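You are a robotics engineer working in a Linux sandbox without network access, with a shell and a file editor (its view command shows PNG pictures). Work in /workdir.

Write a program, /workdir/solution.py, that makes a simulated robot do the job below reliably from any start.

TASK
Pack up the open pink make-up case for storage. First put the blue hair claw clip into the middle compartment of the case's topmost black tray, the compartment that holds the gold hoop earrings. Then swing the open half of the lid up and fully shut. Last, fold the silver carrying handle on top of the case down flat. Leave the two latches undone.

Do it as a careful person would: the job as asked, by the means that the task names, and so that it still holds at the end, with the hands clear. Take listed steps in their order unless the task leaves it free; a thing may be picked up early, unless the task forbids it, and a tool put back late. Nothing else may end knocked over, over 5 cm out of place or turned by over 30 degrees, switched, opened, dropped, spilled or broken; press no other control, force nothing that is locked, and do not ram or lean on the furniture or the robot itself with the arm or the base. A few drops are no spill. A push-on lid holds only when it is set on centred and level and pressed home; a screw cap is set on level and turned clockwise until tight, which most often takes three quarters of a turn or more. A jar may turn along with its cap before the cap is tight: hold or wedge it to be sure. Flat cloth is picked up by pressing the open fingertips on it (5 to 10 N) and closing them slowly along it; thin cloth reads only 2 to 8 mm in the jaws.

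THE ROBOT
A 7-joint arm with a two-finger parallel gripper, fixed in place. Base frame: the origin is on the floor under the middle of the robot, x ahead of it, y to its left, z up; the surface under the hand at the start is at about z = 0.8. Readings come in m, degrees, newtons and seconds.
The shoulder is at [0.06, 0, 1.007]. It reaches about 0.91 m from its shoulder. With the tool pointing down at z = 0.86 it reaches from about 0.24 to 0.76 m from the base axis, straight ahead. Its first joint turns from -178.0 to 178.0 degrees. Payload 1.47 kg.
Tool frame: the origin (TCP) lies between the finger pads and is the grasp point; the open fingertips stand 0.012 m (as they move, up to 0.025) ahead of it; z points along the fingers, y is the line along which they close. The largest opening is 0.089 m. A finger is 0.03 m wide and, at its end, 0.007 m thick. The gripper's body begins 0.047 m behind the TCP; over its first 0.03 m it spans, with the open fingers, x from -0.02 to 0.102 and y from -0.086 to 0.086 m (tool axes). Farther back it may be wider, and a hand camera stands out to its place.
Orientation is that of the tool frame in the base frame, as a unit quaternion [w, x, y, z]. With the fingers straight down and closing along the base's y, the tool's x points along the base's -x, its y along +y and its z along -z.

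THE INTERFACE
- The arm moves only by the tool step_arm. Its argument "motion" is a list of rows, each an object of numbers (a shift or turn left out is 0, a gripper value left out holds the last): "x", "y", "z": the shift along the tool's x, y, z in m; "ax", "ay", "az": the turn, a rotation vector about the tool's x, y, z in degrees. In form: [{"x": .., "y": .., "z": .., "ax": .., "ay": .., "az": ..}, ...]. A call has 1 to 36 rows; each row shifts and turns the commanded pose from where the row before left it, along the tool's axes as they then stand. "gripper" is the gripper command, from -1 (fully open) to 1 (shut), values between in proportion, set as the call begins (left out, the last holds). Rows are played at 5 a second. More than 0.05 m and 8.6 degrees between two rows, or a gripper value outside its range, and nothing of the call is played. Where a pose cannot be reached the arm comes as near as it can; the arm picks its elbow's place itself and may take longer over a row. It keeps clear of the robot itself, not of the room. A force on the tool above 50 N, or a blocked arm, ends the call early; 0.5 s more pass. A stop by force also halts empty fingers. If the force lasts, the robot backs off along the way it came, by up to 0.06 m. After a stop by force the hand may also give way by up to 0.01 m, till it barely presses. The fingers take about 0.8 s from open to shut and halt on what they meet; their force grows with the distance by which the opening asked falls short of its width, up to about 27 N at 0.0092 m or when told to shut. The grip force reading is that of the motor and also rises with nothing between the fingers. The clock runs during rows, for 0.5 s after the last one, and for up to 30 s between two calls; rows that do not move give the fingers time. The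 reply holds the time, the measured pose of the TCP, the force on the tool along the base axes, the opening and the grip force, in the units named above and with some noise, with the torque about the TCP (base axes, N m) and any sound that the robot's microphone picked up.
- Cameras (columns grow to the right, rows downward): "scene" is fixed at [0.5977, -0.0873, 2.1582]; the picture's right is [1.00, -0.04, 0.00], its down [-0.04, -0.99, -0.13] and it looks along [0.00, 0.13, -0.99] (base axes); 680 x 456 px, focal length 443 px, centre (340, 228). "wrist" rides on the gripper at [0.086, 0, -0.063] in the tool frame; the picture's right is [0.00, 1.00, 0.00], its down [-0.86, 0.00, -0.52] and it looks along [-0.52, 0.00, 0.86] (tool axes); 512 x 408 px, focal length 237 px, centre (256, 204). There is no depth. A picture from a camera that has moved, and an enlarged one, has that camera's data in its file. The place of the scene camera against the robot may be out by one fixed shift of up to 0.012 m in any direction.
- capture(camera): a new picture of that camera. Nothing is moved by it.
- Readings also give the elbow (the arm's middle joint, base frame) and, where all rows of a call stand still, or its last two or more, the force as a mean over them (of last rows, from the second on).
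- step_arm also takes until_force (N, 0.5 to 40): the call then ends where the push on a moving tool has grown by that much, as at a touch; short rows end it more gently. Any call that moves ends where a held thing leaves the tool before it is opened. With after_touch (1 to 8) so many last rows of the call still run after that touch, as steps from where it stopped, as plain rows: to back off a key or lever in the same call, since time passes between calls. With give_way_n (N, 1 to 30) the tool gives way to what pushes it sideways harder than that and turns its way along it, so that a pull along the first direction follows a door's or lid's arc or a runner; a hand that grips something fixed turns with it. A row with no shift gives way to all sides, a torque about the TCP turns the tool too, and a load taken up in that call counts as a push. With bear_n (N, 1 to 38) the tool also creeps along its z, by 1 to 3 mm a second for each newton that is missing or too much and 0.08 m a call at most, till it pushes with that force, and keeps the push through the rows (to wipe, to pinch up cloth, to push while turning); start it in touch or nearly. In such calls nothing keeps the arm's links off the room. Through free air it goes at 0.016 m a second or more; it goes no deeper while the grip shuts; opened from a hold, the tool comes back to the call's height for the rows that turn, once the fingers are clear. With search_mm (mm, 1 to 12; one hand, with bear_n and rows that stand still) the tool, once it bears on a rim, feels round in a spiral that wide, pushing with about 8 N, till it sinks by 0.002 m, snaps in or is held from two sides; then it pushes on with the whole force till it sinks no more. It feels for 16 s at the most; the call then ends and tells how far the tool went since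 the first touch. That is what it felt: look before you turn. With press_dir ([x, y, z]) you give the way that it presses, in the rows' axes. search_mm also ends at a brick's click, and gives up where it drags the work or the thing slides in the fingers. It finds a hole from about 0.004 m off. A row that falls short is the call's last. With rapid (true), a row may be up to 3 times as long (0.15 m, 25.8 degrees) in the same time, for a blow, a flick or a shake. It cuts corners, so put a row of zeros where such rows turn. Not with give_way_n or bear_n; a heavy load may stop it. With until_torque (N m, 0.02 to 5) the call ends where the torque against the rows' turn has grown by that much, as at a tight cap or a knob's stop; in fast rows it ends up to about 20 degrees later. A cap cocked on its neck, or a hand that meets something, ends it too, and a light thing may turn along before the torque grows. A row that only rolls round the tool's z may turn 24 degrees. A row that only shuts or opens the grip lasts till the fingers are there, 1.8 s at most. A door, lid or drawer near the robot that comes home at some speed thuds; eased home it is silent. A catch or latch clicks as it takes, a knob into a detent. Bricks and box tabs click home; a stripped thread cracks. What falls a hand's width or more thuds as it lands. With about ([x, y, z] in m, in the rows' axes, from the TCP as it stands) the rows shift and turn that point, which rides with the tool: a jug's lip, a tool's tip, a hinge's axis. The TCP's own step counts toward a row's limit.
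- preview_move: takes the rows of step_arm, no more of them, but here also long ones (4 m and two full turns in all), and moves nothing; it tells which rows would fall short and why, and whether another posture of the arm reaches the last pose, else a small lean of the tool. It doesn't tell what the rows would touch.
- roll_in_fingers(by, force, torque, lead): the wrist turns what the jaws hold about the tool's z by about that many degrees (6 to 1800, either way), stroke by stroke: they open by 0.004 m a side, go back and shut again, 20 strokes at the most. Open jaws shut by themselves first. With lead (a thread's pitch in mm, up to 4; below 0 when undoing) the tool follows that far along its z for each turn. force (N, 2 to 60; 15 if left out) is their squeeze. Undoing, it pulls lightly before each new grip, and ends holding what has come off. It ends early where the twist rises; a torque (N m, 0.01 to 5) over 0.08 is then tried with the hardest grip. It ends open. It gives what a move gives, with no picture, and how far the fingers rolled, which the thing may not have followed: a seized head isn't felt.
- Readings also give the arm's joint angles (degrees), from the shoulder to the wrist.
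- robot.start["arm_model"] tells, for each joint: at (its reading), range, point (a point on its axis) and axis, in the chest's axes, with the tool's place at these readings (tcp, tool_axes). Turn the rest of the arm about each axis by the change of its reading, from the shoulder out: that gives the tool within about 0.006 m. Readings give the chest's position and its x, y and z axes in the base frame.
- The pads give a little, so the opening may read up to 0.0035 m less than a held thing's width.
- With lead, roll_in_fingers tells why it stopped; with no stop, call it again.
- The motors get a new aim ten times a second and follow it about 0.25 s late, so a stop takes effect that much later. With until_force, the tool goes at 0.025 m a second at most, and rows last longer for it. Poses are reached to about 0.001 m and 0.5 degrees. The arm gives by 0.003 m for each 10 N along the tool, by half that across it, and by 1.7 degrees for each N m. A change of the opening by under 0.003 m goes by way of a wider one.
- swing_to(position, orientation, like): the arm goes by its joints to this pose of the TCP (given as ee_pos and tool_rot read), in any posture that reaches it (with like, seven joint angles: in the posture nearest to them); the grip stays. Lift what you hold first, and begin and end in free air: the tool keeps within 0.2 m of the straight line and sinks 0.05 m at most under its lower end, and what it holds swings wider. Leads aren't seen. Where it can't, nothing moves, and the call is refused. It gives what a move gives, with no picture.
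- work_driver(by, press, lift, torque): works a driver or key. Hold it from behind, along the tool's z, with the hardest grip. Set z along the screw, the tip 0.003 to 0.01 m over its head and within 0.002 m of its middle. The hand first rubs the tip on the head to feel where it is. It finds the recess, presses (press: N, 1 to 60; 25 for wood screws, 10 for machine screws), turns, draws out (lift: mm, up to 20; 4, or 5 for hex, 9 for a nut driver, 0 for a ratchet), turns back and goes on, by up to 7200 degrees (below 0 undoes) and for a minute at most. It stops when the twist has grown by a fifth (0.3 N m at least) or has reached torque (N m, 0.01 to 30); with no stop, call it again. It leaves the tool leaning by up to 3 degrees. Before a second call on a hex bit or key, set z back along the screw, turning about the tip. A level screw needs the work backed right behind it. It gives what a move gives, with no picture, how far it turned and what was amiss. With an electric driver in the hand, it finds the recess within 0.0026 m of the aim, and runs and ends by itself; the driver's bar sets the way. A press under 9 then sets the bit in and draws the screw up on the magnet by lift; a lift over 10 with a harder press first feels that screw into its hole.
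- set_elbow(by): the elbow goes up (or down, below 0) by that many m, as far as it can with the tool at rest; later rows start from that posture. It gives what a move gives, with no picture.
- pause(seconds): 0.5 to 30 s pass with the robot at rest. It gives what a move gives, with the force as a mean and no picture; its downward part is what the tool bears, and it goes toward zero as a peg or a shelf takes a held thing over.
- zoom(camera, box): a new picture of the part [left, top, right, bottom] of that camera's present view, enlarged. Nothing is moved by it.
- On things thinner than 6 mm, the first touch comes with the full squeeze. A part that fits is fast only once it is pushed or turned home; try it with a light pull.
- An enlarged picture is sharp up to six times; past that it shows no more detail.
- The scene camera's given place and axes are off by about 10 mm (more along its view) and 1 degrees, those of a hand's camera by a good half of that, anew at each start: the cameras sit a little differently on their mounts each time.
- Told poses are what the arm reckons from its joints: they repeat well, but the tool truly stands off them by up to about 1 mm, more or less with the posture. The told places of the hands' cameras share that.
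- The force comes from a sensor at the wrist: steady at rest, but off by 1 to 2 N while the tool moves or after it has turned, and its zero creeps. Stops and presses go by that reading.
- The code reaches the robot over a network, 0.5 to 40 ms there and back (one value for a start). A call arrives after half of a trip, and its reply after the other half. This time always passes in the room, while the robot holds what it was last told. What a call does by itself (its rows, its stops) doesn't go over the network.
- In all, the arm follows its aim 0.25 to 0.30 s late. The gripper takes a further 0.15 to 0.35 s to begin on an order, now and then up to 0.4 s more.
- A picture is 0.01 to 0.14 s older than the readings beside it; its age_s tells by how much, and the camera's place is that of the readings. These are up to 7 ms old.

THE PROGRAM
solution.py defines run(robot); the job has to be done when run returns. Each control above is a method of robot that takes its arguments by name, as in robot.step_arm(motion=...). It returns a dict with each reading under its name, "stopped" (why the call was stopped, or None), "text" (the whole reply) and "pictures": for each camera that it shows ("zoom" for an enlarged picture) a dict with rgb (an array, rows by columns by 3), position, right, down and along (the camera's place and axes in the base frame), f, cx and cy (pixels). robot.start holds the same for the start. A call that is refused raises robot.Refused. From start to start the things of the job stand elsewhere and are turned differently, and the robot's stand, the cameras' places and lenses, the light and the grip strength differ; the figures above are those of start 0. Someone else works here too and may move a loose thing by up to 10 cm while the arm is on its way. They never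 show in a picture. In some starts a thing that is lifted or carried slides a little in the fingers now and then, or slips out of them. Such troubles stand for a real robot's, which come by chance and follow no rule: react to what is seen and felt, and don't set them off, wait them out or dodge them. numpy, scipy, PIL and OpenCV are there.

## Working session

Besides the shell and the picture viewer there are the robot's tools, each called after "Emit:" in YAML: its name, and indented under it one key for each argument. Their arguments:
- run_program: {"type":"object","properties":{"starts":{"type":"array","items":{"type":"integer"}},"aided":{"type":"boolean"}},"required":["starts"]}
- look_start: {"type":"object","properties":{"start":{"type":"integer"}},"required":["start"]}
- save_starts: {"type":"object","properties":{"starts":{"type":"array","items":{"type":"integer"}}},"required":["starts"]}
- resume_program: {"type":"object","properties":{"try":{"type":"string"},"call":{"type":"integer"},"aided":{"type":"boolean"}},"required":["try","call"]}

Start 0 reads:
time: 0.0
ee_pos: [0.4293, 0.0592, 1.2292]
tool_rot: [0.0, -0.001, 1.0, 0.0]
force: [0.0, 0.0, 0.0]
torque: [0.0, 0.0, 0.0]
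gripper_width: 0.0888
grasp_force: 0.0
joint angles: [103.7, -37.0, -52.9, 82.7, -32.7, 117.5, -139.5]
elbow: [0.1361, -0.1369, 1.2601]
chest position: [-0.0001, 0.0001, 1.0072]
chest axes: [[1.0, 0.0, 0.0], [0.0, 1.0, 0.0], [0.0, 0.0, 1.0]]
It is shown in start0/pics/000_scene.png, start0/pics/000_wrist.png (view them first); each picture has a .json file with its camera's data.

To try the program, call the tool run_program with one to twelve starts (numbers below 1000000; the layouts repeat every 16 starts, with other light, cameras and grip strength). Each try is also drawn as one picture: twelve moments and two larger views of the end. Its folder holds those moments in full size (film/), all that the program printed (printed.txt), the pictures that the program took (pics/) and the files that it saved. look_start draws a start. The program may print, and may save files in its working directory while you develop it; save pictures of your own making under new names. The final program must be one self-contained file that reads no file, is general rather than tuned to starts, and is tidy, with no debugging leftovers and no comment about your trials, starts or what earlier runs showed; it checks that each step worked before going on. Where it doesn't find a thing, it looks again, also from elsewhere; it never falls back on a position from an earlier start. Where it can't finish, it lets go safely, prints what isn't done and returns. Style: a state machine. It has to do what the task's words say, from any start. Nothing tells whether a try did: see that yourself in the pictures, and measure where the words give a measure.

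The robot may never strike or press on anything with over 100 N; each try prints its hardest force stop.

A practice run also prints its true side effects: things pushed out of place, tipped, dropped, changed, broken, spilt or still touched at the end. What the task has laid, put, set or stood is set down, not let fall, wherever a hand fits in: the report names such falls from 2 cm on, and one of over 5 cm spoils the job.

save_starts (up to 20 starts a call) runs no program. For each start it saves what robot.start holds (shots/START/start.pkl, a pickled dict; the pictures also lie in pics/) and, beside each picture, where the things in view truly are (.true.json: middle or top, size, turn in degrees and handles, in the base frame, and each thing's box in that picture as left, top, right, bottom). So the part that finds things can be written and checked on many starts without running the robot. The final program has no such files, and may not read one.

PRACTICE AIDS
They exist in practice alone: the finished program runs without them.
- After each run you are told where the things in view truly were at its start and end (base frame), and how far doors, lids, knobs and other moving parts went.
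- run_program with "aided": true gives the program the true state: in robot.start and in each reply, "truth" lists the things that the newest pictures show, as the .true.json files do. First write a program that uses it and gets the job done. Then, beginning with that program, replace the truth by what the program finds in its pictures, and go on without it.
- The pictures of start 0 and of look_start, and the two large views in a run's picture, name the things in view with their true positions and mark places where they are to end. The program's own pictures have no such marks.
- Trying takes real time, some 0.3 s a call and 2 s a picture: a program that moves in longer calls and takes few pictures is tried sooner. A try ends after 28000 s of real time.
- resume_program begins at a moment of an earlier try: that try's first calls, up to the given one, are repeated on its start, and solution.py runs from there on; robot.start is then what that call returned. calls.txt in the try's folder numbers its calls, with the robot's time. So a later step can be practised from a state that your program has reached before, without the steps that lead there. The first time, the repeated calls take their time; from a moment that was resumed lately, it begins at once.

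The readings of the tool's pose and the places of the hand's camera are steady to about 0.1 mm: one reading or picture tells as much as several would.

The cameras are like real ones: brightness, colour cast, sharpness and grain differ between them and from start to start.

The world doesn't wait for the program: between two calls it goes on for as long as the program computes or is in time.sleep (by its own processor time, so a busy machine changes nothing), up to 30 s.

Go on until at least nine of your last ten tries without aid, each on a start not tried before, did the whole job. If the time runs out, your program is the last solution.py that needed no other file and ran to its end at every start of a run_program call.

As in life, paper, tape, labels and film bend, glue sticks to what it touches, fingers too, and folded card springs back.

```bash
cd /workdir; ls -laR . | head -50; cat start0/pics/*.json; nproc; free -g; python3 --version
```

```text
.:
total 16
drwxr-xr-x  4 agent agent 4096 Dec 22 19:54 .
drwxr-xr-x 22 root  root  4096 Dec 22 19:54 ..
drwxr-xr-x  2 agent agent 4096 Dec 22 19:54 pics
drwxr-xr-x  3 agent agent 4096 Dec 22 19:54 start0

./pics:
total 8
drwxr-xr-x 2 agent agent 4096 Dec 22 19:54 .
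drwxr-xr-x 4 agent agent 4096 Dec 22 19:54 ..

./start0:
total 12
drwxr-xr-x 3 agent agent 4096 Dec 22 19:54 .
drwxr-xr-x 4 agent agent 4096 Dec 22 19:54 ..
drwxr-xr-x 2 agent agent 4096 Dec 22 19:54 pics

./start0/pics:
total 816
drwxr-xr-x 2 agent agent   4096 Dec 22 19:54 .
drwxr-xr-x 3 agent agent   4096 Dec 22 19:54 ..
-rw-r--r-- 1 agent agent    198 Jan  1  1970 000_scene.json
-rw-r--r-- 1 agent agent 500872 Jan  1  1970 000_scene.png
-rw-r--r-- 1 agent agent    195 Jan  1  1970 000_wrist.json
-rw-r--r-- 1 agent agent 314920 Jan  1  1970 000_wrist.png
{"position": [0.5977, -0.0873, 2.1582], "right": [0.9993, -0.0373, 0.0], "down": [-0.037, -0.9913, -0.1267], "along": [0.0047, 0.1266, -0.9919], "f": 443.2, "cx": 340.0, "cy": 228.0, "age_s": 0.077}{"position": [0.3428, 0.0597, 1.2927], "right": [-0.0022, 1.0, 0.0013], "down": [0.8563, 0.0011, 0.5165], "along": [0.5165, 0.0023, -0.8563], "f": 237.0, "cx": 256.0, "cy": 204.0, "age_s": 0.041}2
               total        used        free      shared  buff/cache   available
Mem:               3           0           3           0           0           3
Swap:              0           0           0
Python 3.13.15
```

View /workdir/start0/pics/000_scene.png

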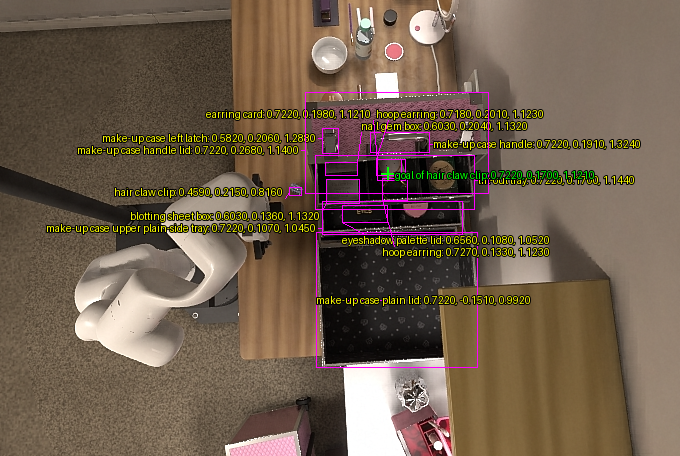

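View /workdir/start0/pics/000_wrist.png

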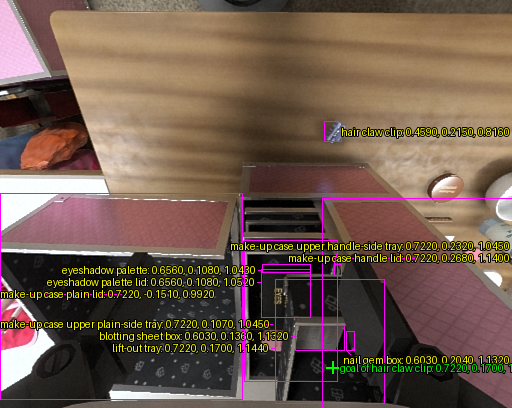

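Emit:
save_starts:
  starts: [0,1,2,3,4,5,6,7,8,9,10,11,12,13,14,15]

```text
shots/0: start.pkl, pics/000_scene.true.json, pics/000_wrist.true.json
shots/1: start.pkl, pics/000_scene.true.json, pics/000_wrist.true.json
shots/2: start.pkl, pics/000_scene.true.json, pics/000_wrist.true.json
shots/3: start.pkl, pics/000_scene.true.json, pics/000_wrist.true.json
shots/4: start.pkl, pics/000_scene.true.json, pics/000_wrist.true.json
shots/5: start.pkl, pics/000_scene.true.json, pics/000_wrist.true.json
shots/6: start.pkl, pics/000_scene.true.json, pics/000_wrist.true.json
shots/7: start.pkl, pics/000_scene.true.json, pics/000_wrist.true.json
shots/8: start.pkl, pics/000_scene.true.json, pics/000_wrist.true.json
shots/9: start.pkl, pics/000_scene.true.json, pics/000_wrist.true.json
shots/10: start.pkl, pics/000_scene.true.json, pics/000_wrist.true.json
shots/11: start.pkl, pics/000_scene.true.json, pics/000_wrist.true.json
shots/12: start.pkl, pics/000_scene.true.json, pics/000_wrist.true.json
shots/13: start.pkl, pics/000_scene.true.json, pics/000_wrist.true.json
shots/14: start.pkl, pics/000_scene.true.json, pics/000_wrist.true.json
shots/15: start.pkl, pics/000_scene.true.json, pics/000_wrist.true.json
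```

```bash
cd /workdir; ls -la shots/0 shots/0/pics; cat shots/0/pics/000_scene.true.json; echo; python3 -c "
import pickle
d=pickle.load(open('shots/0/start.pkl','rb'))
for k,v in d.items():
    if k=='pictures':
        for c,p in v.items(): print(c,{a:(b.shape if a=='rgb' else b) for a,b in p.items()})
    else: print(k,':',v)
"; pip list 2>/dev/null
```

```text
shots/0:
total 1536
drwxr-xr-x  3 agent agent    4096 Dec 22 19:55 .
drwxr-xr-x 18 agent agent    4096 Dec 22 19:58 ..
drwxr-xr-x  2 agent agent    4096 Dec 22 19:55 pics
-rw-r--r--  1 agent agent 1559622 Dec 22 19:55 start.pkl

shots/0/pics:
total 800
drwxr-xr-x 2 agent agent   4096 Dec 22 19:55 .
drwxr-xr-x 3 agent agent   4096 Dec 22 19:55 ..
-rw-r--r-- 1 agent agent    198 Jan  1  1970 000_scene.json
-rw-r--r-- 1 agent agent 476360 Jan  1  1970 000_scene.png
-rw-r--r-- 1 agent agent   3174 Jan  1  1970 000_scene.true.json
-rw-r--r-- 1 agent agent    195 Jan  1  1970 000_wrist.json
-rw-r--r-- 1 agent agent 315195 Jan  1  1970 000_wrist.png
-rw-r--r-- 1 agent agent   3086 Jan  1  1970 000_wrist.true.json
{"time_s": 0.0, "things": [{"name": "hair claw clip", "centre": [0.459, 0.215, 0.816], "size": [0.041, 0.012, 0.032], "yaw": -31.0, "tilt": 0, "foot_top_z": [0.8, 0.832], "box": [289, 187, 301, 195]}, {"name": "lift-out tray jewellery compartment", "top": [0.722, 0.17, 1.121], "size": [0.108, 0.134], "yaw": 0.0}, {"name": "make-up case plain lid", "centre": [0.722, -0.151, 0.992], "handles": [[0.722, -0.27, 1.084]], "moves": "turns", "axis": [1.0, 0.0, 0.0], "pivot": [0.722, 0.031, 0.958], "now": 92.0, "shut_open": [0.0, 92.0], "box": [316, 232, 477, 367]}, {"name": "make-up case handle", "centre": [0.722, 0.191, 1.324], "handles": [[0.722, 0.191, 1.34]], "moves": "turns", "axis": [-1.0, 0.0, 0.0], "pivot":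 [0.722, 0.191, 1.268], "now": 0.0, "shut_open": [0.0, 88.0], "box": [370, 132, 429, 152]}, {"name": "blotting sheet box", "centre": [0.603, 0.136, 1.132], "size": [0.074, 0.05, 0.022], "yaw": -1.0, "tilt": 0, "foot_top_z": [1.121, 1.143], "box": [326, 179, 359, 203]}, {"name": "make-up case left latch", "centre": [0.582, 0.206, 1.288], "handles": [[0.582, 0.221, 1.309]], "moves": "turns", "axis": [-1.0, 0.0, 0.0], "pivot": [0.582, 0.192, 1.266], "now": 120.0, "shut_open": [0.0, 120.0], "box": [322, 128, 338, 153]}, {"name": "nail gem box", "centre": [0.603, 0.204, 1.132], "size": [0.074, 0.05, 0.022], "yaw": 1.0, "tilt": 0, "foot_top_z": [1.121, 1.143], "box": [325, 162, 357, 175]}, {"name": "eyeshadow palette lid", "centre": [0.656, 0.108, 1.052], "handles": [[0.657, 0.072, 1.052]], "moves": "turns", "axis": [-1.0, -0.02, 0.0], "pivot": [0.655, 0.143, 1.049], "now": -0.0, "shut_open": [0.0, 120.0], "box": [342, 205, 387, 222]}, {"name": "eyeshadow palette", "centre": [0.656, 0.108, 1.043], "size": [0.11, 0.07, 0.009], "yaw": 1.0, "tilt": 0, "foot_top_z": [1.039, 1.048]}, {"name": "hoop earring", "centre": [0.727, 0.133, 1.123], "size": [0.06, 0.06, 0.003], "yaw": 10.0, "tilt": 0, "foot_top_z": [1.121, 1.124], "box": [382, 178, 407, 200]}, {"name": "lift-out tray", "centre": [0.722, 0.17, 1.144], "size": [0.356, 0.143, 0.052], "yaw": 0.0, "tilt": 0, "foot_top_z": [1.118, 1.17], "box": [315, 155, 474, 209]}, {"name": "hoop earring", "centre": [0.718, 0.201, 1.123], "size": [0.062, 0.062, 0.003], "yaw": -90.0, "tilt": 0, "foot_top_z": [1.122, 1.125], "box": [376, 159, 401, 175]}, {"name": "earring card", "centre": [0.722, 0.198, 1.121], "size": [0.056, 0.066, 0.001], "yaw": 14.0, "tilt": 0, "foot_top_z": [1.121, 1.122], "box": [377, 159, 405, 180]}, {"name": "make-up case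 upper plain-side tray", "centre": [0.722, 0.107, 1.045], "handles": [[0.722, 0.048, 1.068]], "moves": "slides", "axis": [0.0, -1.0, 0.0], "now": 0.0, "shut_open": [0.0, 0.115], "box": [322, 201, 462, 234]}, {"name": "make-up case handle lid", "centre": [0.722, 0.268, 1.14], "handles": [[0.817, 0.173, 1.255]], "moves": "turns", "axis": [-1.0, 0.0, 0.0], "pivot": [0.722, 0.309, 0.958], "now": -0.0, "shut_open": [0.0, 92.0], "box": [305, 92, 488, 193]}, {"name": "make-up case upper handle-side tray", "centre": [0.722, 0.232, 1.045], "handles": [[0.722, 0.291, 1.068]], "moves": "slides", "axis": [0.0, 1.0, 0.0], "now": 0.0, "shut_open": [0.0, 0.115]}]}
stopped : None
text : time: 0.0
ee_pos: [0.4293, 0.0592, 1.2292]
tool_rot: [0.0, -0.001, 1.0, 0.0]
force: [0.0, 0.0, 0.0]
torque: [0.0, 0.0, 0.0]
gripper_width: 0.0888
grasp_force: 0.0
joint angles: [103.7, -37.0, -52.9, 82.7, -32.7, 117.5, -139.5]
elbow: [0.1361, -0.1369, 1.2601]
chest position: [-0.0001, 0.0001, 1.0072]
chest axes: [[1.0, 0.0, 0.0], [0.0, 1.0, 0.0], [0.0, 0.0, 1.0]]
time : 0.0
ee_pos : [0.4293, 0.0592, 1.2292]
tool_rot : [0.0, -0.001, 1.0, 0.0]
force : [0.0, 0.0, 0.0]
torque : [0.0, 0.0, 0.0]
gripper_width : 0.0888
grasp_force : 0.0
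joint angles : [103.7, -37.0, -52.9, 82.7, -32.7, 117.5, -139.5]
elbow : [0.1361, -0.1369, 1.2601]
chest position : [-0.0001, 0.0001, 1.0072]
chest axes : [[1.0, 0.0, 0.0], [0.0, 1.0, 0.0], [0.0, 0.0, 1.0]]
scene {'position': array([ 0.5977, -0.0873,  2.1582]), 'right': array([ 0.9993, -0.0373,  0.    ]), 'down': array([-0.037 , -0.9913, -0.1267]), 'along': array([ 0.0047,  0.1266, -0.9919]), 'f': 443.2, 'cx': 340.0, 'cy': 228.0, 'age_s': 0.077, 'rgb': (456, 680, 3)}
wrist {'position': array([0.3428, 0.0597, 1.2927]), 'right': array([-0.0022,  1.    ,  0.0013]), 'down': array([0.8563, 0.0011, 0.5165]), 'along': array([ 0.5165,  0.0023, -0.8563]), 'f': 237.0, 'cx': 256.0, 'cy': 204.0, 'age_s': 0.041, 'rgb': (408, 512, 3)}
arm_model : {'at': [103.7, -36.95, -52.94, 82.68, -32.68, 117.45, -139.46], 'range': [[-175.0, 175.0], [-116.0, 118.0], [-175.0, 175.0], [-3.0, 181.0], [-175.0, 175.0], [-95.0, 178.0], [-175.0, 175.0]], 'point': [[0.06, 0.0, 0.0], [0.06, 0.0, 0.0], [0.1017, -0.1711, 0.2342], [0.1364, -0.1366, 0.2532], [0.3717, 0.0097, 0.469], [0.3717, 0.0097, 0.469], [0.4294, 0.0592, 0.372]], 'axis': [[0.0, 0.0, 1.0], [-0.9715, -0.2369, 0.0], [0.1424, -0.584, 0.7992], [-0.7366, 0.4768, 0.4797], [0.6739, 0.5772, 0.4612], [-0.6507, 0.7593, 0.0007], [-0.0003, 0.0006, -1.0]], 'slides': [False, False, False, False, False, False, False], 'tcp': [0.4293, 0.0593, 0.2222], 'tool_axes': [[-1.0, -0.001, 0.0003], [-0.001, 1.0, 0.0006], [-0.0003, 0.0006, -1.0]]}
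```

```bash
cd /workdir; python3 -c "
import json,pickle,numpy as np
for s in range(16):
    d=pickle.load(open(f'shots/{s}/start.pkl','rb'))
    t={}
    for c in ['scene','wrist']:
        for x in json.load(open(f'shots/{s}/pics/000_{c}.true.json'))['things']: t.setdefault(x['name'],x)
    print(s,d['ee_pos'],d['tool_rot'],d['chest position'],'cam',d['scene']['position'],d['scene']['along'],d['scene']['f'],d['wrist']['f'])
    for n in ['hair claw clip','lift-out tray jewellery compartment','lift-out tray','make-up case plain lid','make-up case handle']:
        x=t.get(n)
        if x: print('   ',{k:v for k,v in x.items() if k not in('box','moves','shut_open')})
"
python3 -c "
from PIL import Image
for c,w,h in [('scene',680,456),('wrist',512,408)]:
  for k in range(4):
    im=Image.new('RGB',(2*w,2*h))
    for i in range(4):
        im.paste(Image.open(f'shots/{k*4+i}/pics/000_{c}.png'),((i%2)*w,(i//2)*h))
    im.save(f'/tmp/{c}{k}.png')
"
```

```text
Traceback (most recent call last):
  File "<string>", line 8, in <module>
    print(s,d['ee_pos'],d['tool_rot'],d['chest position'],'cam',d['scene']['position'],d['scene']['along'],d['scene']['f'],d['wrist']['f'])
                                                                ~^^^^^^^^^
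KeyError: 'scene'
```

View /tmp/scene0.png

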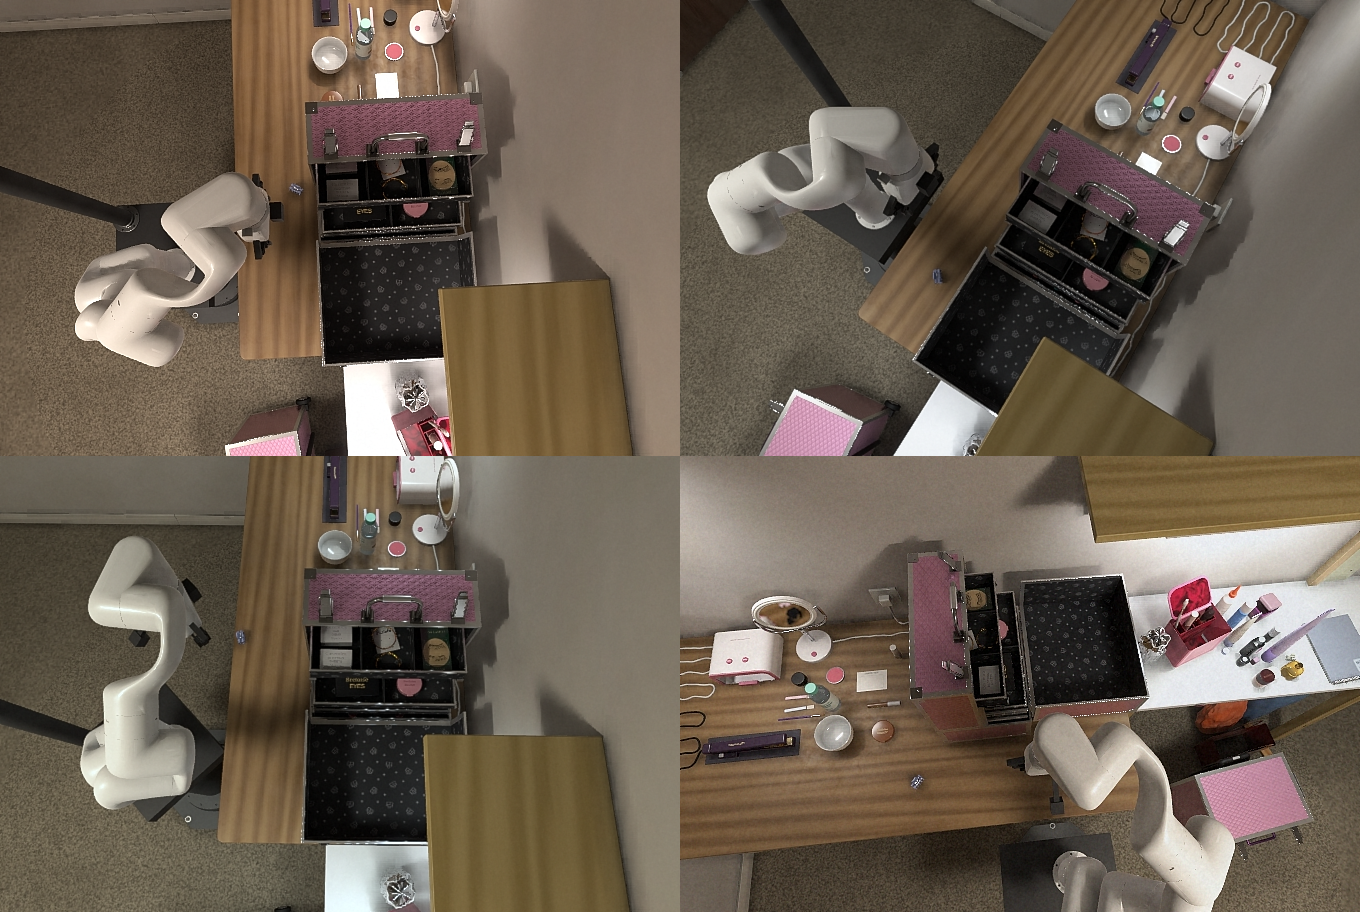

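View /tmp/wrist0.png

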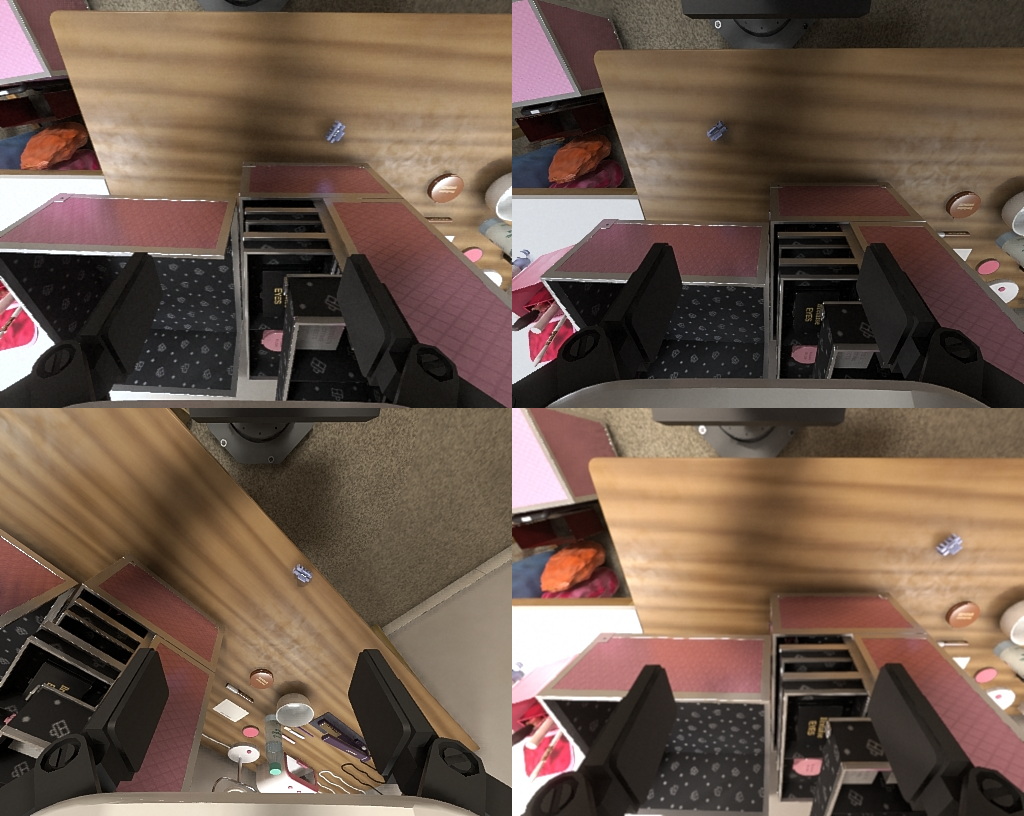

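```bash
cd /workdir; python3 -c "
import json,pickle,numpy as np
for s in range(16):
    d=pickle.load(open(f'shots/{s}/start.pkl','rb'))
    if s==0: print(d.keys())
    t={}
    for c in ['scene','wrist']:
        for x in json.load(open(f'shots/{s}/pics/000_{c}.true.json'))['things']: t.setdefault(x['name'],x)
    P=d.get('pictures',d)
    print(s,d['ee_pos'],d['tool_rot'],d['chest position'],'cam',P['scene']['position'],P['scene']['along'],P['scene']['f'],P['wrist']['f'], d['joint angles'])
    x=t.get('hair claw clip'); 
    if x: print('    clip',x['centre'],x['size'],x['yaw'],x['tilt'])
    x=t.get('lift-out tray jewellery compartment'); print('    comp',x['top'],x['size'],x['yaw'])
    x=t.get('make-up case plain lid'); print('    lid',x['pivot'],x['axis'],x['now'],x['handles'], end=' ')
    x=t.get('make-up case handle'); 
    if x: print('handle',x['pivot'],x['now'],x['handles'])
"

```

```text
dict_keys(['stopped', 'text', 'time', 'ee_pos', 'tool_rot', 'force', 'torque', 'gripper_width', 'grasp_force', 'joint angles', 'elbow', 'chest position', 'chest axes', 'pictures', 'arm_model'])
0 [0.4293, 0.0592, 1.2292] [0.0, -0.001, 1.0, 0.0] [-0.0001, 0.0001, 1.0072] cam [ 0.5977 -0.0873  2.1582] [ 0.0047  0.1266 -0.9919] 443.2 237.0 [103.7, -37.0, -52.9, 82.7, -32.7, 117.5, -139.5]
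    clip [0.459, 0.215, 0.816] [0.041, 0.012, 0.032] -31.0 0
    comp [0.722, 0.17, 1.121] [0.108, 0.134] 0.0
    lid [0.722, 0.031, 0.958] [1.0, 0.0, 0.0] 92.0 [[0.722, -0.27, 1.084]] handle [0.722, 0.191, 1.268] 0.0 [[0.722, 0.191, 1.34]]
1 [0.3248, 0.0315, 1.2292] [-0.003, 0.002, 1.0, -0.001] [0.0002, 0.0, 1.007] cam [ 0.672  -0.1455  2.1333] [-0.1426  0.2388 -0.9605] 457.1 237.0 [78.3, -44.2, -31.3, 98.3, -24.4, 119.3, -137.5]
    clip [0.366, -0.072, 0.816] [0.041, 0.012, 0.032] 128.0 0
    comp [0.672, 0.17, 1.121] [0.108, 0.134] 0.0
    lid [0.672, 0.031, 0.958] [1.0, 0.0, 0.0] 92.0 [[0.672, -0.27, 1.084]] handle [0.672, 0.191, 1.268] 0.0 [[0.672, 0.191, 1.34]]
2 [0.3271, -0.003, 1.2295] [0.0, 0.0, 1.0, 0.0] [0.0001, -0.0, 1.0069] cam [ 0.2821 -0.5209  2.1376] [ 0.2012  0.2031 -0.9583] 443.9 237.0 [77.3, -47.0, -32.2, 97.9, -27.1, 121.3, -140.8]
    clip [0.435, 0.097, 0.816] [0.041, 0.012, 0.032] -124.0 0
    comp [0.631, -0.32, 1.121] [0.108, 0.134] -45.0
    lid [0.532, -0.418, 0.958] [0.71, -0.71, 0.0] 92.0 [[0.32, -0.631, 1.084]] handle [0.646, -0.305, 1.268] 0.0 [[0.646, -0.305, 1.34]]
3 [0.3171, 0.0739, 1.2295] [0.001, 0.0, 1.0, 0.001] [-0.0001, -0.0001, 1.0069] cam [0.1718 0.1483 2.1515] [ 0.3481 -0.0313 -0.9369] 430.3 237.0 [71.6, -38.6, -26.9, 99.4, -18.2, 114.8, -138.0]
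    clip [0.373, 0.45, 0.816] [0.041, 0.012, 0.032] 140.0 0
    comp [0.672, 0.22, 1.121] [0.108, 0.134] 0.0
    lid [0.672, 0.081, 0.958] [1.0, 0.0, 0.0] 92.0 [[0.672, -0.22, 1.084]] handle [0.672, 0.241, 1.268] 0.0 [[0.672, 0.241, 1.34]]
4 [0.3191, 0.064, 1.2296] [0.0, 0.0, 1.0, 0.0] [-0.0, 0.0, 1.0068] cam [ 0.1966 -0.238   2.1526] [ 0.1447 -0.1321 -0.9806] 411.6 237.0 [61.0, -36.3, -23.8, 99.7, -15.1, 113.4, -144.6]
    clip [0.385, -0.135, 0.816] [0.041, 0.012, 0.032] -129.0 0
    comp [0.525, -0.426, 1.121] [0.108, 0.134] -45.0
    lid [0.426, -0.524, 0.958] [0.71, -0.71, 0.0] 92.0 [[0.213, -0.737, 1.084]] handle [0.54, -0.411, 1.268] 0.0 [[0.54, -0.411, 1.34]]
5 [0.4307, 0.0516, 1.2294] [0.0, 0.0, 1.0, 0.003] [-0.0, -0.0001, 1.0069] cam [ 0.7015 -0.2313  2.1137] [-0.1484  0.3275 -0.9331] 455.0 237.0 [103.2, -37.6, -52.8, 82.5, -33.1, 117.8, -140.0]
    clip [0.3, 0.024, 0.816] [0.041, 0.012, 0.032] 149.0 0
    comp [0.672, 0.17, 1.121] [0.108, 0.134] 0.0
    lid [0.672, 0.031, 0.958] [1.0, 0.0, 0.0] 92.0 [[0.672, -0.27, 1.084]] handle [0.672, 0.191, 1.268] 0.0 [[0.672, 0.191, 1.34]]
6 [0.3256, 0.0257, 1.2298] [0.0, -0.001, 1.0, 0.001] [-0.0001, 0.0001, 1.007] cam [0.6582 0.0943 2.1512] [-0.0652 -0.0944 -0.9934] 547.9 237.0 [78.2, -44.8, -31.4, 98.3, -24.9, 119.5, -138.2]
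    clip [0.39, 0.197, 0.816] [0.041, 0.012, 0.032] -42.0 0
    comp [0.722, 0.12, 1.121] [0.108, 0.134] 0.0
    lid [0.722, -0.019, 0.958] [1.0, 0.0, 0.0] 92.0 [[0.722, -0.32, 1.084]] handle [0.722, 0.141, 1.268] 0.0 [[0.722, 0.141, 1.34]]
7 [0.3219, 0.0526, 1.2294] [0.0, 0.0, 1.0, 0.0] [-0.0001, 0.0001, 1.0071] cam [ 0.3496 -0.3894  2.1622] [ 0.0243 -0.0442 -0.9987] 626.4 237.0 [52.3, -34.8, -21.2, 100.0, -12.9, 112.5, -150.3]
    clip [0.202, -0.269, 0.816] [0.041, 0.012, 0.032] -167.0 0
    comp [0.525, -0.426, 1.121] [0.108, 0.134] -45.0
    lid [0.426, -0.524, 0.958] [0.71, -0.71, 0.0] 92.0 [[0.213, -0.737, 1.084]] handle [0.54, -0.411, 1.268] 0.0 [[0.54, -0.411, 1.34]]
8 [0.3252, -0.0331, 1.2293] [0.0, 0.0, 1.0, 0.0] [-0.0, -0.0001, 1.007] cam [ 0.0878 -0.4418  2.1815] [ 0.4084  0.1345 -0.9028] 542.7 237.0 [-34.8, -32.5, 14.9, 100.3, 8.5, 111.1, 160.9]
    clip [0.266, -0.064, 0.816] [0.041, 0.012, 0.032] -174.0 0
    comp [0.595, -0.355, 1.121] [0.108, 0.134] -45.0
    lid [0.497, -0.453, 0.958] [0.71, -0.71, 0.0] 92.0 [[0.284, -0.666, 1.084]] handle [0.61, -0.34, 1.268] 0.0 [[0.61, -0.34, 1.34]]
9 [0.4293, 0.0597, 1.2286] [-0.001, 0.0, 1.0, -0.001] [0.0, 0.0001, 1.0072] cam [ 0.23   -0.2163  2.1261] [ 0.3438  0.3124 -0.8855] 465.3 237.0 [103.7, -36.8, -53.0, 82.7, -32.6, 117.4, -139.4]
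    clip [0.367, 0.099, 0.816] [0.041, 0.012, 0.032] -163.0 0
    comp [0.622, 0.17, 1.121] [0.108, 0.134] 0.0
    lid [0.622, 0.031, 0.958] [1.0, 0.0, 0.0] 92.0 [[0.622, -0.27, 1.084]] handle [0.622, 0.191, 1.268] 0.0 [[0.622, 0.191, 1.34]]
10 [0.3128, 0.0858, 1.2296] [0.001, 0.0, 1.0, 0.0] [-0.0, -0.0003, 1.0071] cam [ 0.322  -0.6522  2.1192] [ 0.1579  0.2448 -0.9566] 457.6 237.0 [52.8, -33.5, -18.0, 100.2, -10.6, 111.7, -146.3]
    clip [0.487, -0.072, 0.816] [0.041, 0.012, 0.032] -58.0 0
    comp [0.595, -0.426, 1.121] [0.108, 0.134] -45.0
    lid [0.497, -0.524, 0.958] [0.71, -0.71, 0.0] 92.0 [[0.284, -0.737, 1.084]] handle [0.61, -0.411, 1.268] 0.0 [[0.61, -0.411, 1.34]]
11 [0.3156, 0.0779, 1.2292] [0.0, 0.002, 1.0, -0.002] [-0.0, -0.0, 1.0069] cam [ 0.1417 -0.1934  2.1064] [ 0.3689  0.4463 -0.8153] 548.7 237.0 [72.1, -38.4, -26.8, 99.4, -18.1, 115.0, -137.1]
    clip [0.27, 0.409, 0.816] [0.041, 0.012, 0.032] 115.0 0
    comp [0.622, 0.22, 1.121] [0.108, 0.134] 0.0
    lid [0.622, 0.081, 0.958] [1.0, 0.0, 0.0] 92.0 [[0.622, -0.22, 1.084]] handle [0.622, 0.241, 1.268] 0.0 [[0.622, 0.241, 1.34]]
12 [0.3267, -0.0116, 1.2294] [0.0, 0.0, 1.0, 0.0] [0.0001, 0.0001, 1.007] cam [ 0.1875 -0.2445  2.2052] [ 0.2905 -0.0254 -0.9566] 433.9 237.0 [89.8, -53.8, -32.5, 96.4, -33.1, 127.6, -132.5]
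    clip [0.305, -0.029, 0.816] [0.041, 0.012, 0.032] -39.0 0
    comp [0.631, -0.32, 1.121] [0.108, 0.134] -45.0
    lid [0.532, -0.418, 0.958] [0.71, -0.71, 0.0] 92.0 [[0.32, -0.631, 1.084]] handle [0.646, -0.305, 1.268] 0.0 [[0.646, -0.305, 1.34]]
13 [0.4193, 0.1023, 1.2294] [0.001, 0.0, 1.0, 0.0] [-0.0001, 0.0, 1.0069] cam [ 0.5188 -0.211   2.1285] [ 0.028   0.4155 -0.9092] 467.3 237.0 [82.9, -21.2, -47.5, 84.6, -16.4, 109.2, -148.2]
    clip [0.325, 0.06, 0.816] [0.041, 0.012, 0.032] 37.0 0
    comp [0.672, 0.27, 1.121] [0.108, 0.134] 0.0
    lid [0.672, 0.131, 0.958] [1.0, 0.0, 0.0] 92.0 [[0.672, -0.17, 1.084]] handle [0.672, 0.291, 1.268] 0.0 [[0.672, 0.291, 1.34]]
14 [0.4294, 0.0574, 1.2293] [0.0, 0.0, 1.0, 0.0] [0.0002, -0.0, 1.0068] cam [0.3883 0.15   2.1652] [ 0.1143 -0.0629 -0.9915] 548.5 237.0 [103.5, -37.0, -52.9, 82.7, -32.8, 117.5, -139.6]
    clip [0.315, 0.056, 0.816] [0.041, 0.012, 0.032] -15.0 0
    comp [0.622, 0.17, 1.121] [0.108, 0.134] 0.0
    lid [0.622, 0.031, 0.958] [1.0, 0.0, 0.0] 92.0 [[0.622, -0.27, 1.084]] handle [0.622, 0.191, 1.268] 0.0 [[0.622, 0.191, 1.34]]
15 [0.4281, 0.0659, 1.2292] [-0.001, -0.001, 1.0, 0.001] [-0.0, -0.0001, 1.0069] cam [ 0.24   -0.2053  2.1532] [ 0.3221  0.3707 -0.8711] 527.4 237.0 [104.1, -36.5, -53.0, 82.7, -32.1, 117.2, -138.9]
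    clip [0.322, 0.229, 0.816] [0.041, 0.012, 0.032] 114.0 0
    comp [0.672, 0.17, 1.121] [0.108, 0.134] 0.0
    lid [0.672, 0.031, 0.958] [1.0, 0.0, 0.0] 92.0 [[0.672, -0.27, 1.084]] handle [0.672, 0.191, 1.268] 0.0 [[0.672, 0.191, 1.34]]
```

View /tmp/scene1.png

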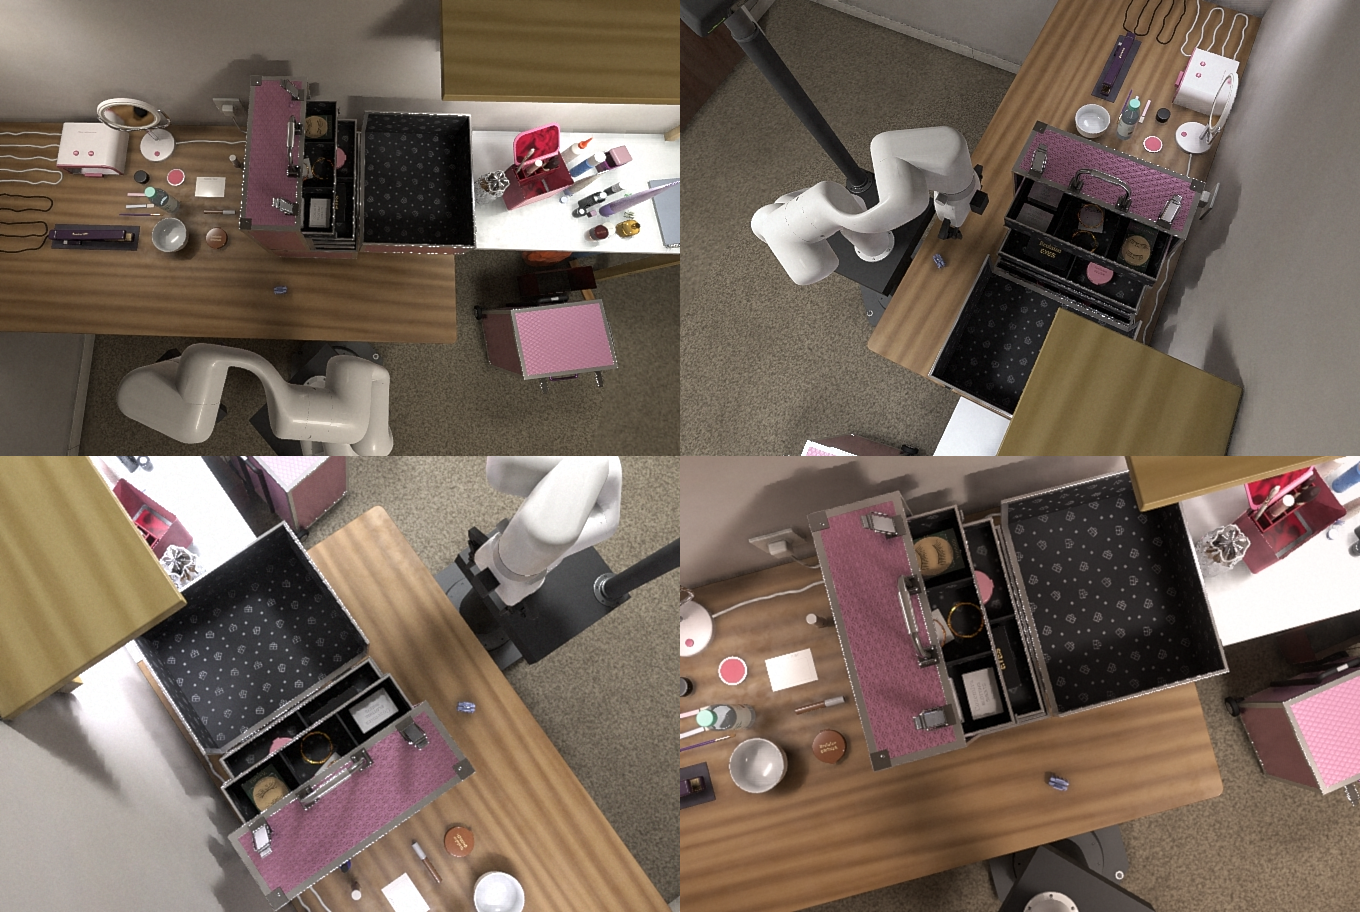

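View /tmp/scene2.png

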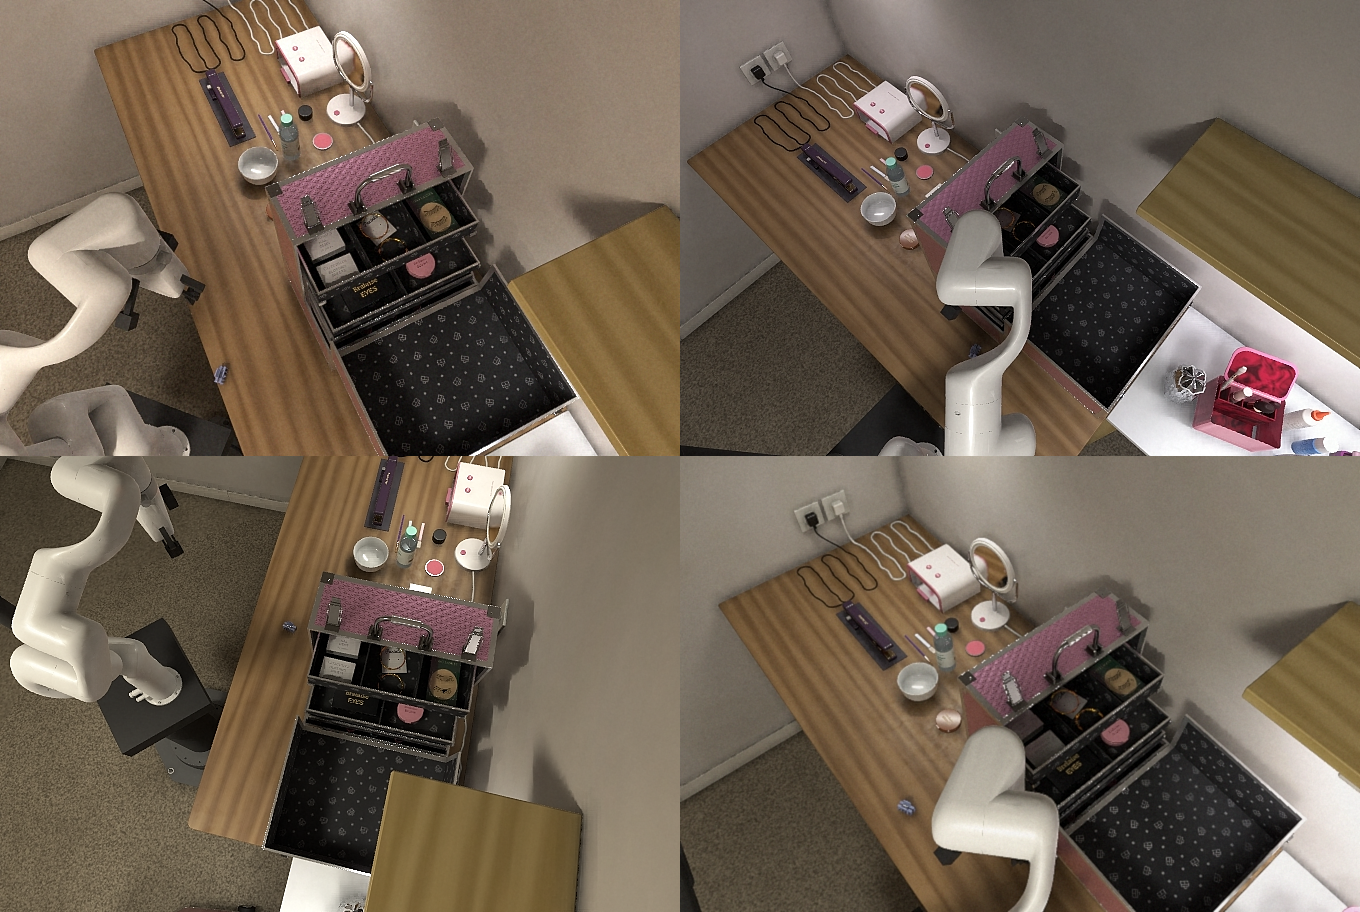

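View /tmp/scene3.png

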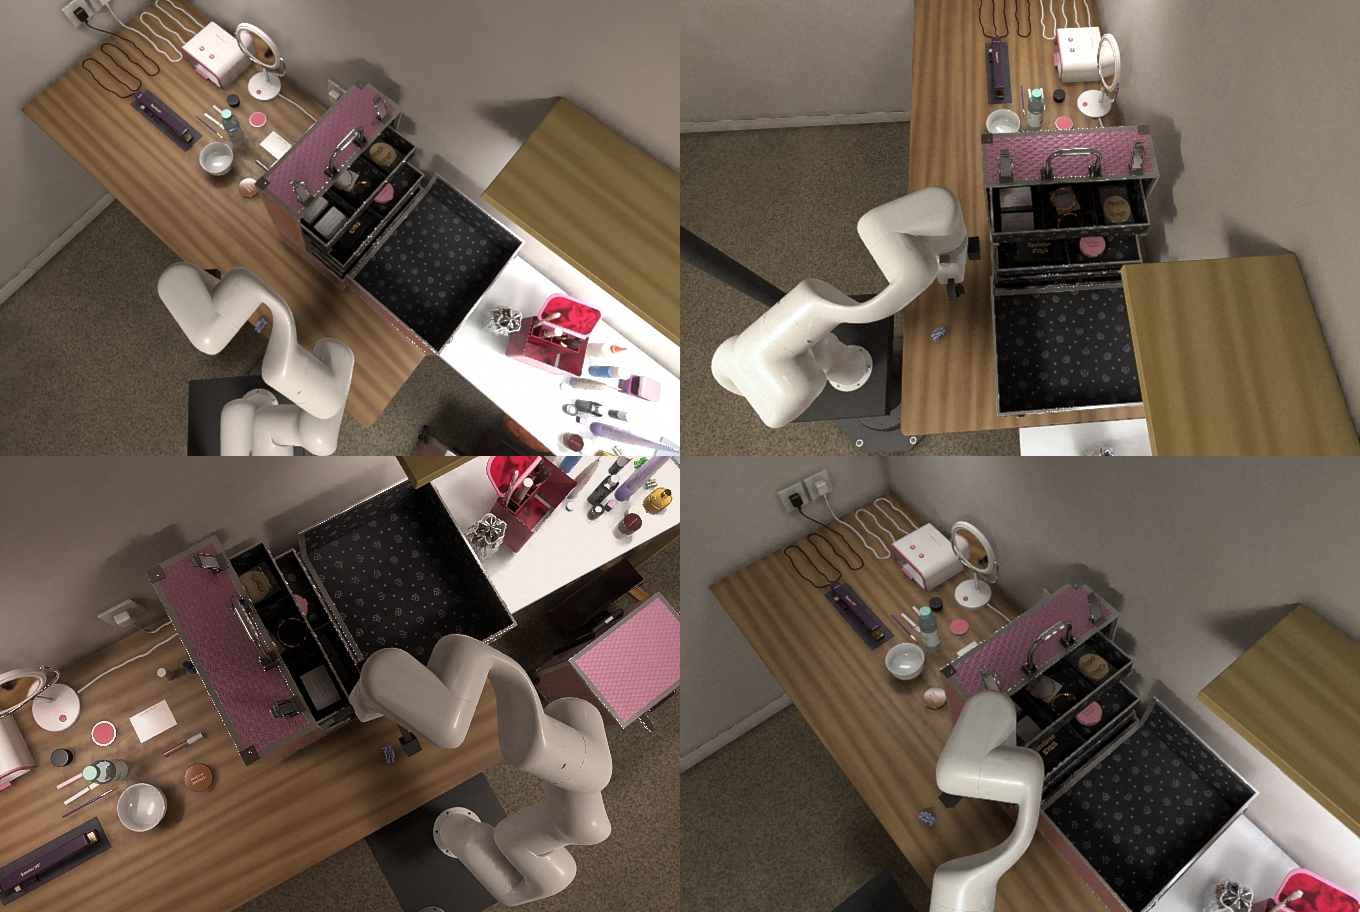

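```bash
cd /workdir; cat > solution.py <<'EOF'
import numpy as np, os, sys
from scipy.spatial.transform import Rotation as Rot
def q2R(q): return Rot.from_quat([q[1],q[2],q[3],q[0]]).as_matrix()
def R2q(R):
    x,y,z,w=Rot.from_matrix(R).as_quat(); return [w,x,y,z]
def frame(z,x):
    z=np.array(z,float); z/=np.linalg.norm(z); x=np.array(x,float); x-=z*(x@z); x/=np.linalg.norm(x)
    return np.c_[x,np.cross(z,x),z]
def run(robot):
    print(os.getcwd(), sys.version, os.path.exists('/workdir/shots'), [a for a in dir(robot) if not a.startswith('_')])
    r=robot.zoom(camera='scene',box=[290,80,500,240]); print(r['text']); print({k:(v if k!='rgb' else v.shape) for k,v in r['pictures']['zoom'].items()})
    r=robot.zoom(camera='wrist',box=[295,100,375,164]); print({k:(v if k!='rgb' else v.shape) for k,v in r['pictures']['zoom'].items()})
    r=robot.step_arm(motion=[{'z':0.04,'x':0.01,'y':0.02}]*7); print(r['text']); print(r.keys(), r['pictures'].keys())
    r=robot.zoom(camera='wrist',box=[200,80,360,200])
    r=robot.step_arm(motion=[{'z':-0.04}]*7); print(r['text'])
    R=frame([0.6,0,-0.8],[0.8,0,0.6])
    try:
        r=robot.swing_to(position=[0.45,0.05,1.33],orientation=R2q(R)); print(r['text'])
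        r=robot.capture(camera='wrist'); print(r['text'])
        r=robot.capture(camera='scene')
    except robot.Refused as e: print('refused',e)
    R=frame([1,0,-0.1],[0,0,1])
    try:
        r=robot.swing_to(position=[0.40,0.05,1.25],orientation=R2q(R)); print(r['text'])
        r=robot.capture(camera='wrist')
        r=robot.zoom(camera='scene',box=[100,140,340,320])
    except robot.Refused as e: print('refused',e)
    r=robot.preview_move(motion=[{'z':0.3},{'z':0.4}]); print(r)
EOF
```

```text
(no output)
```

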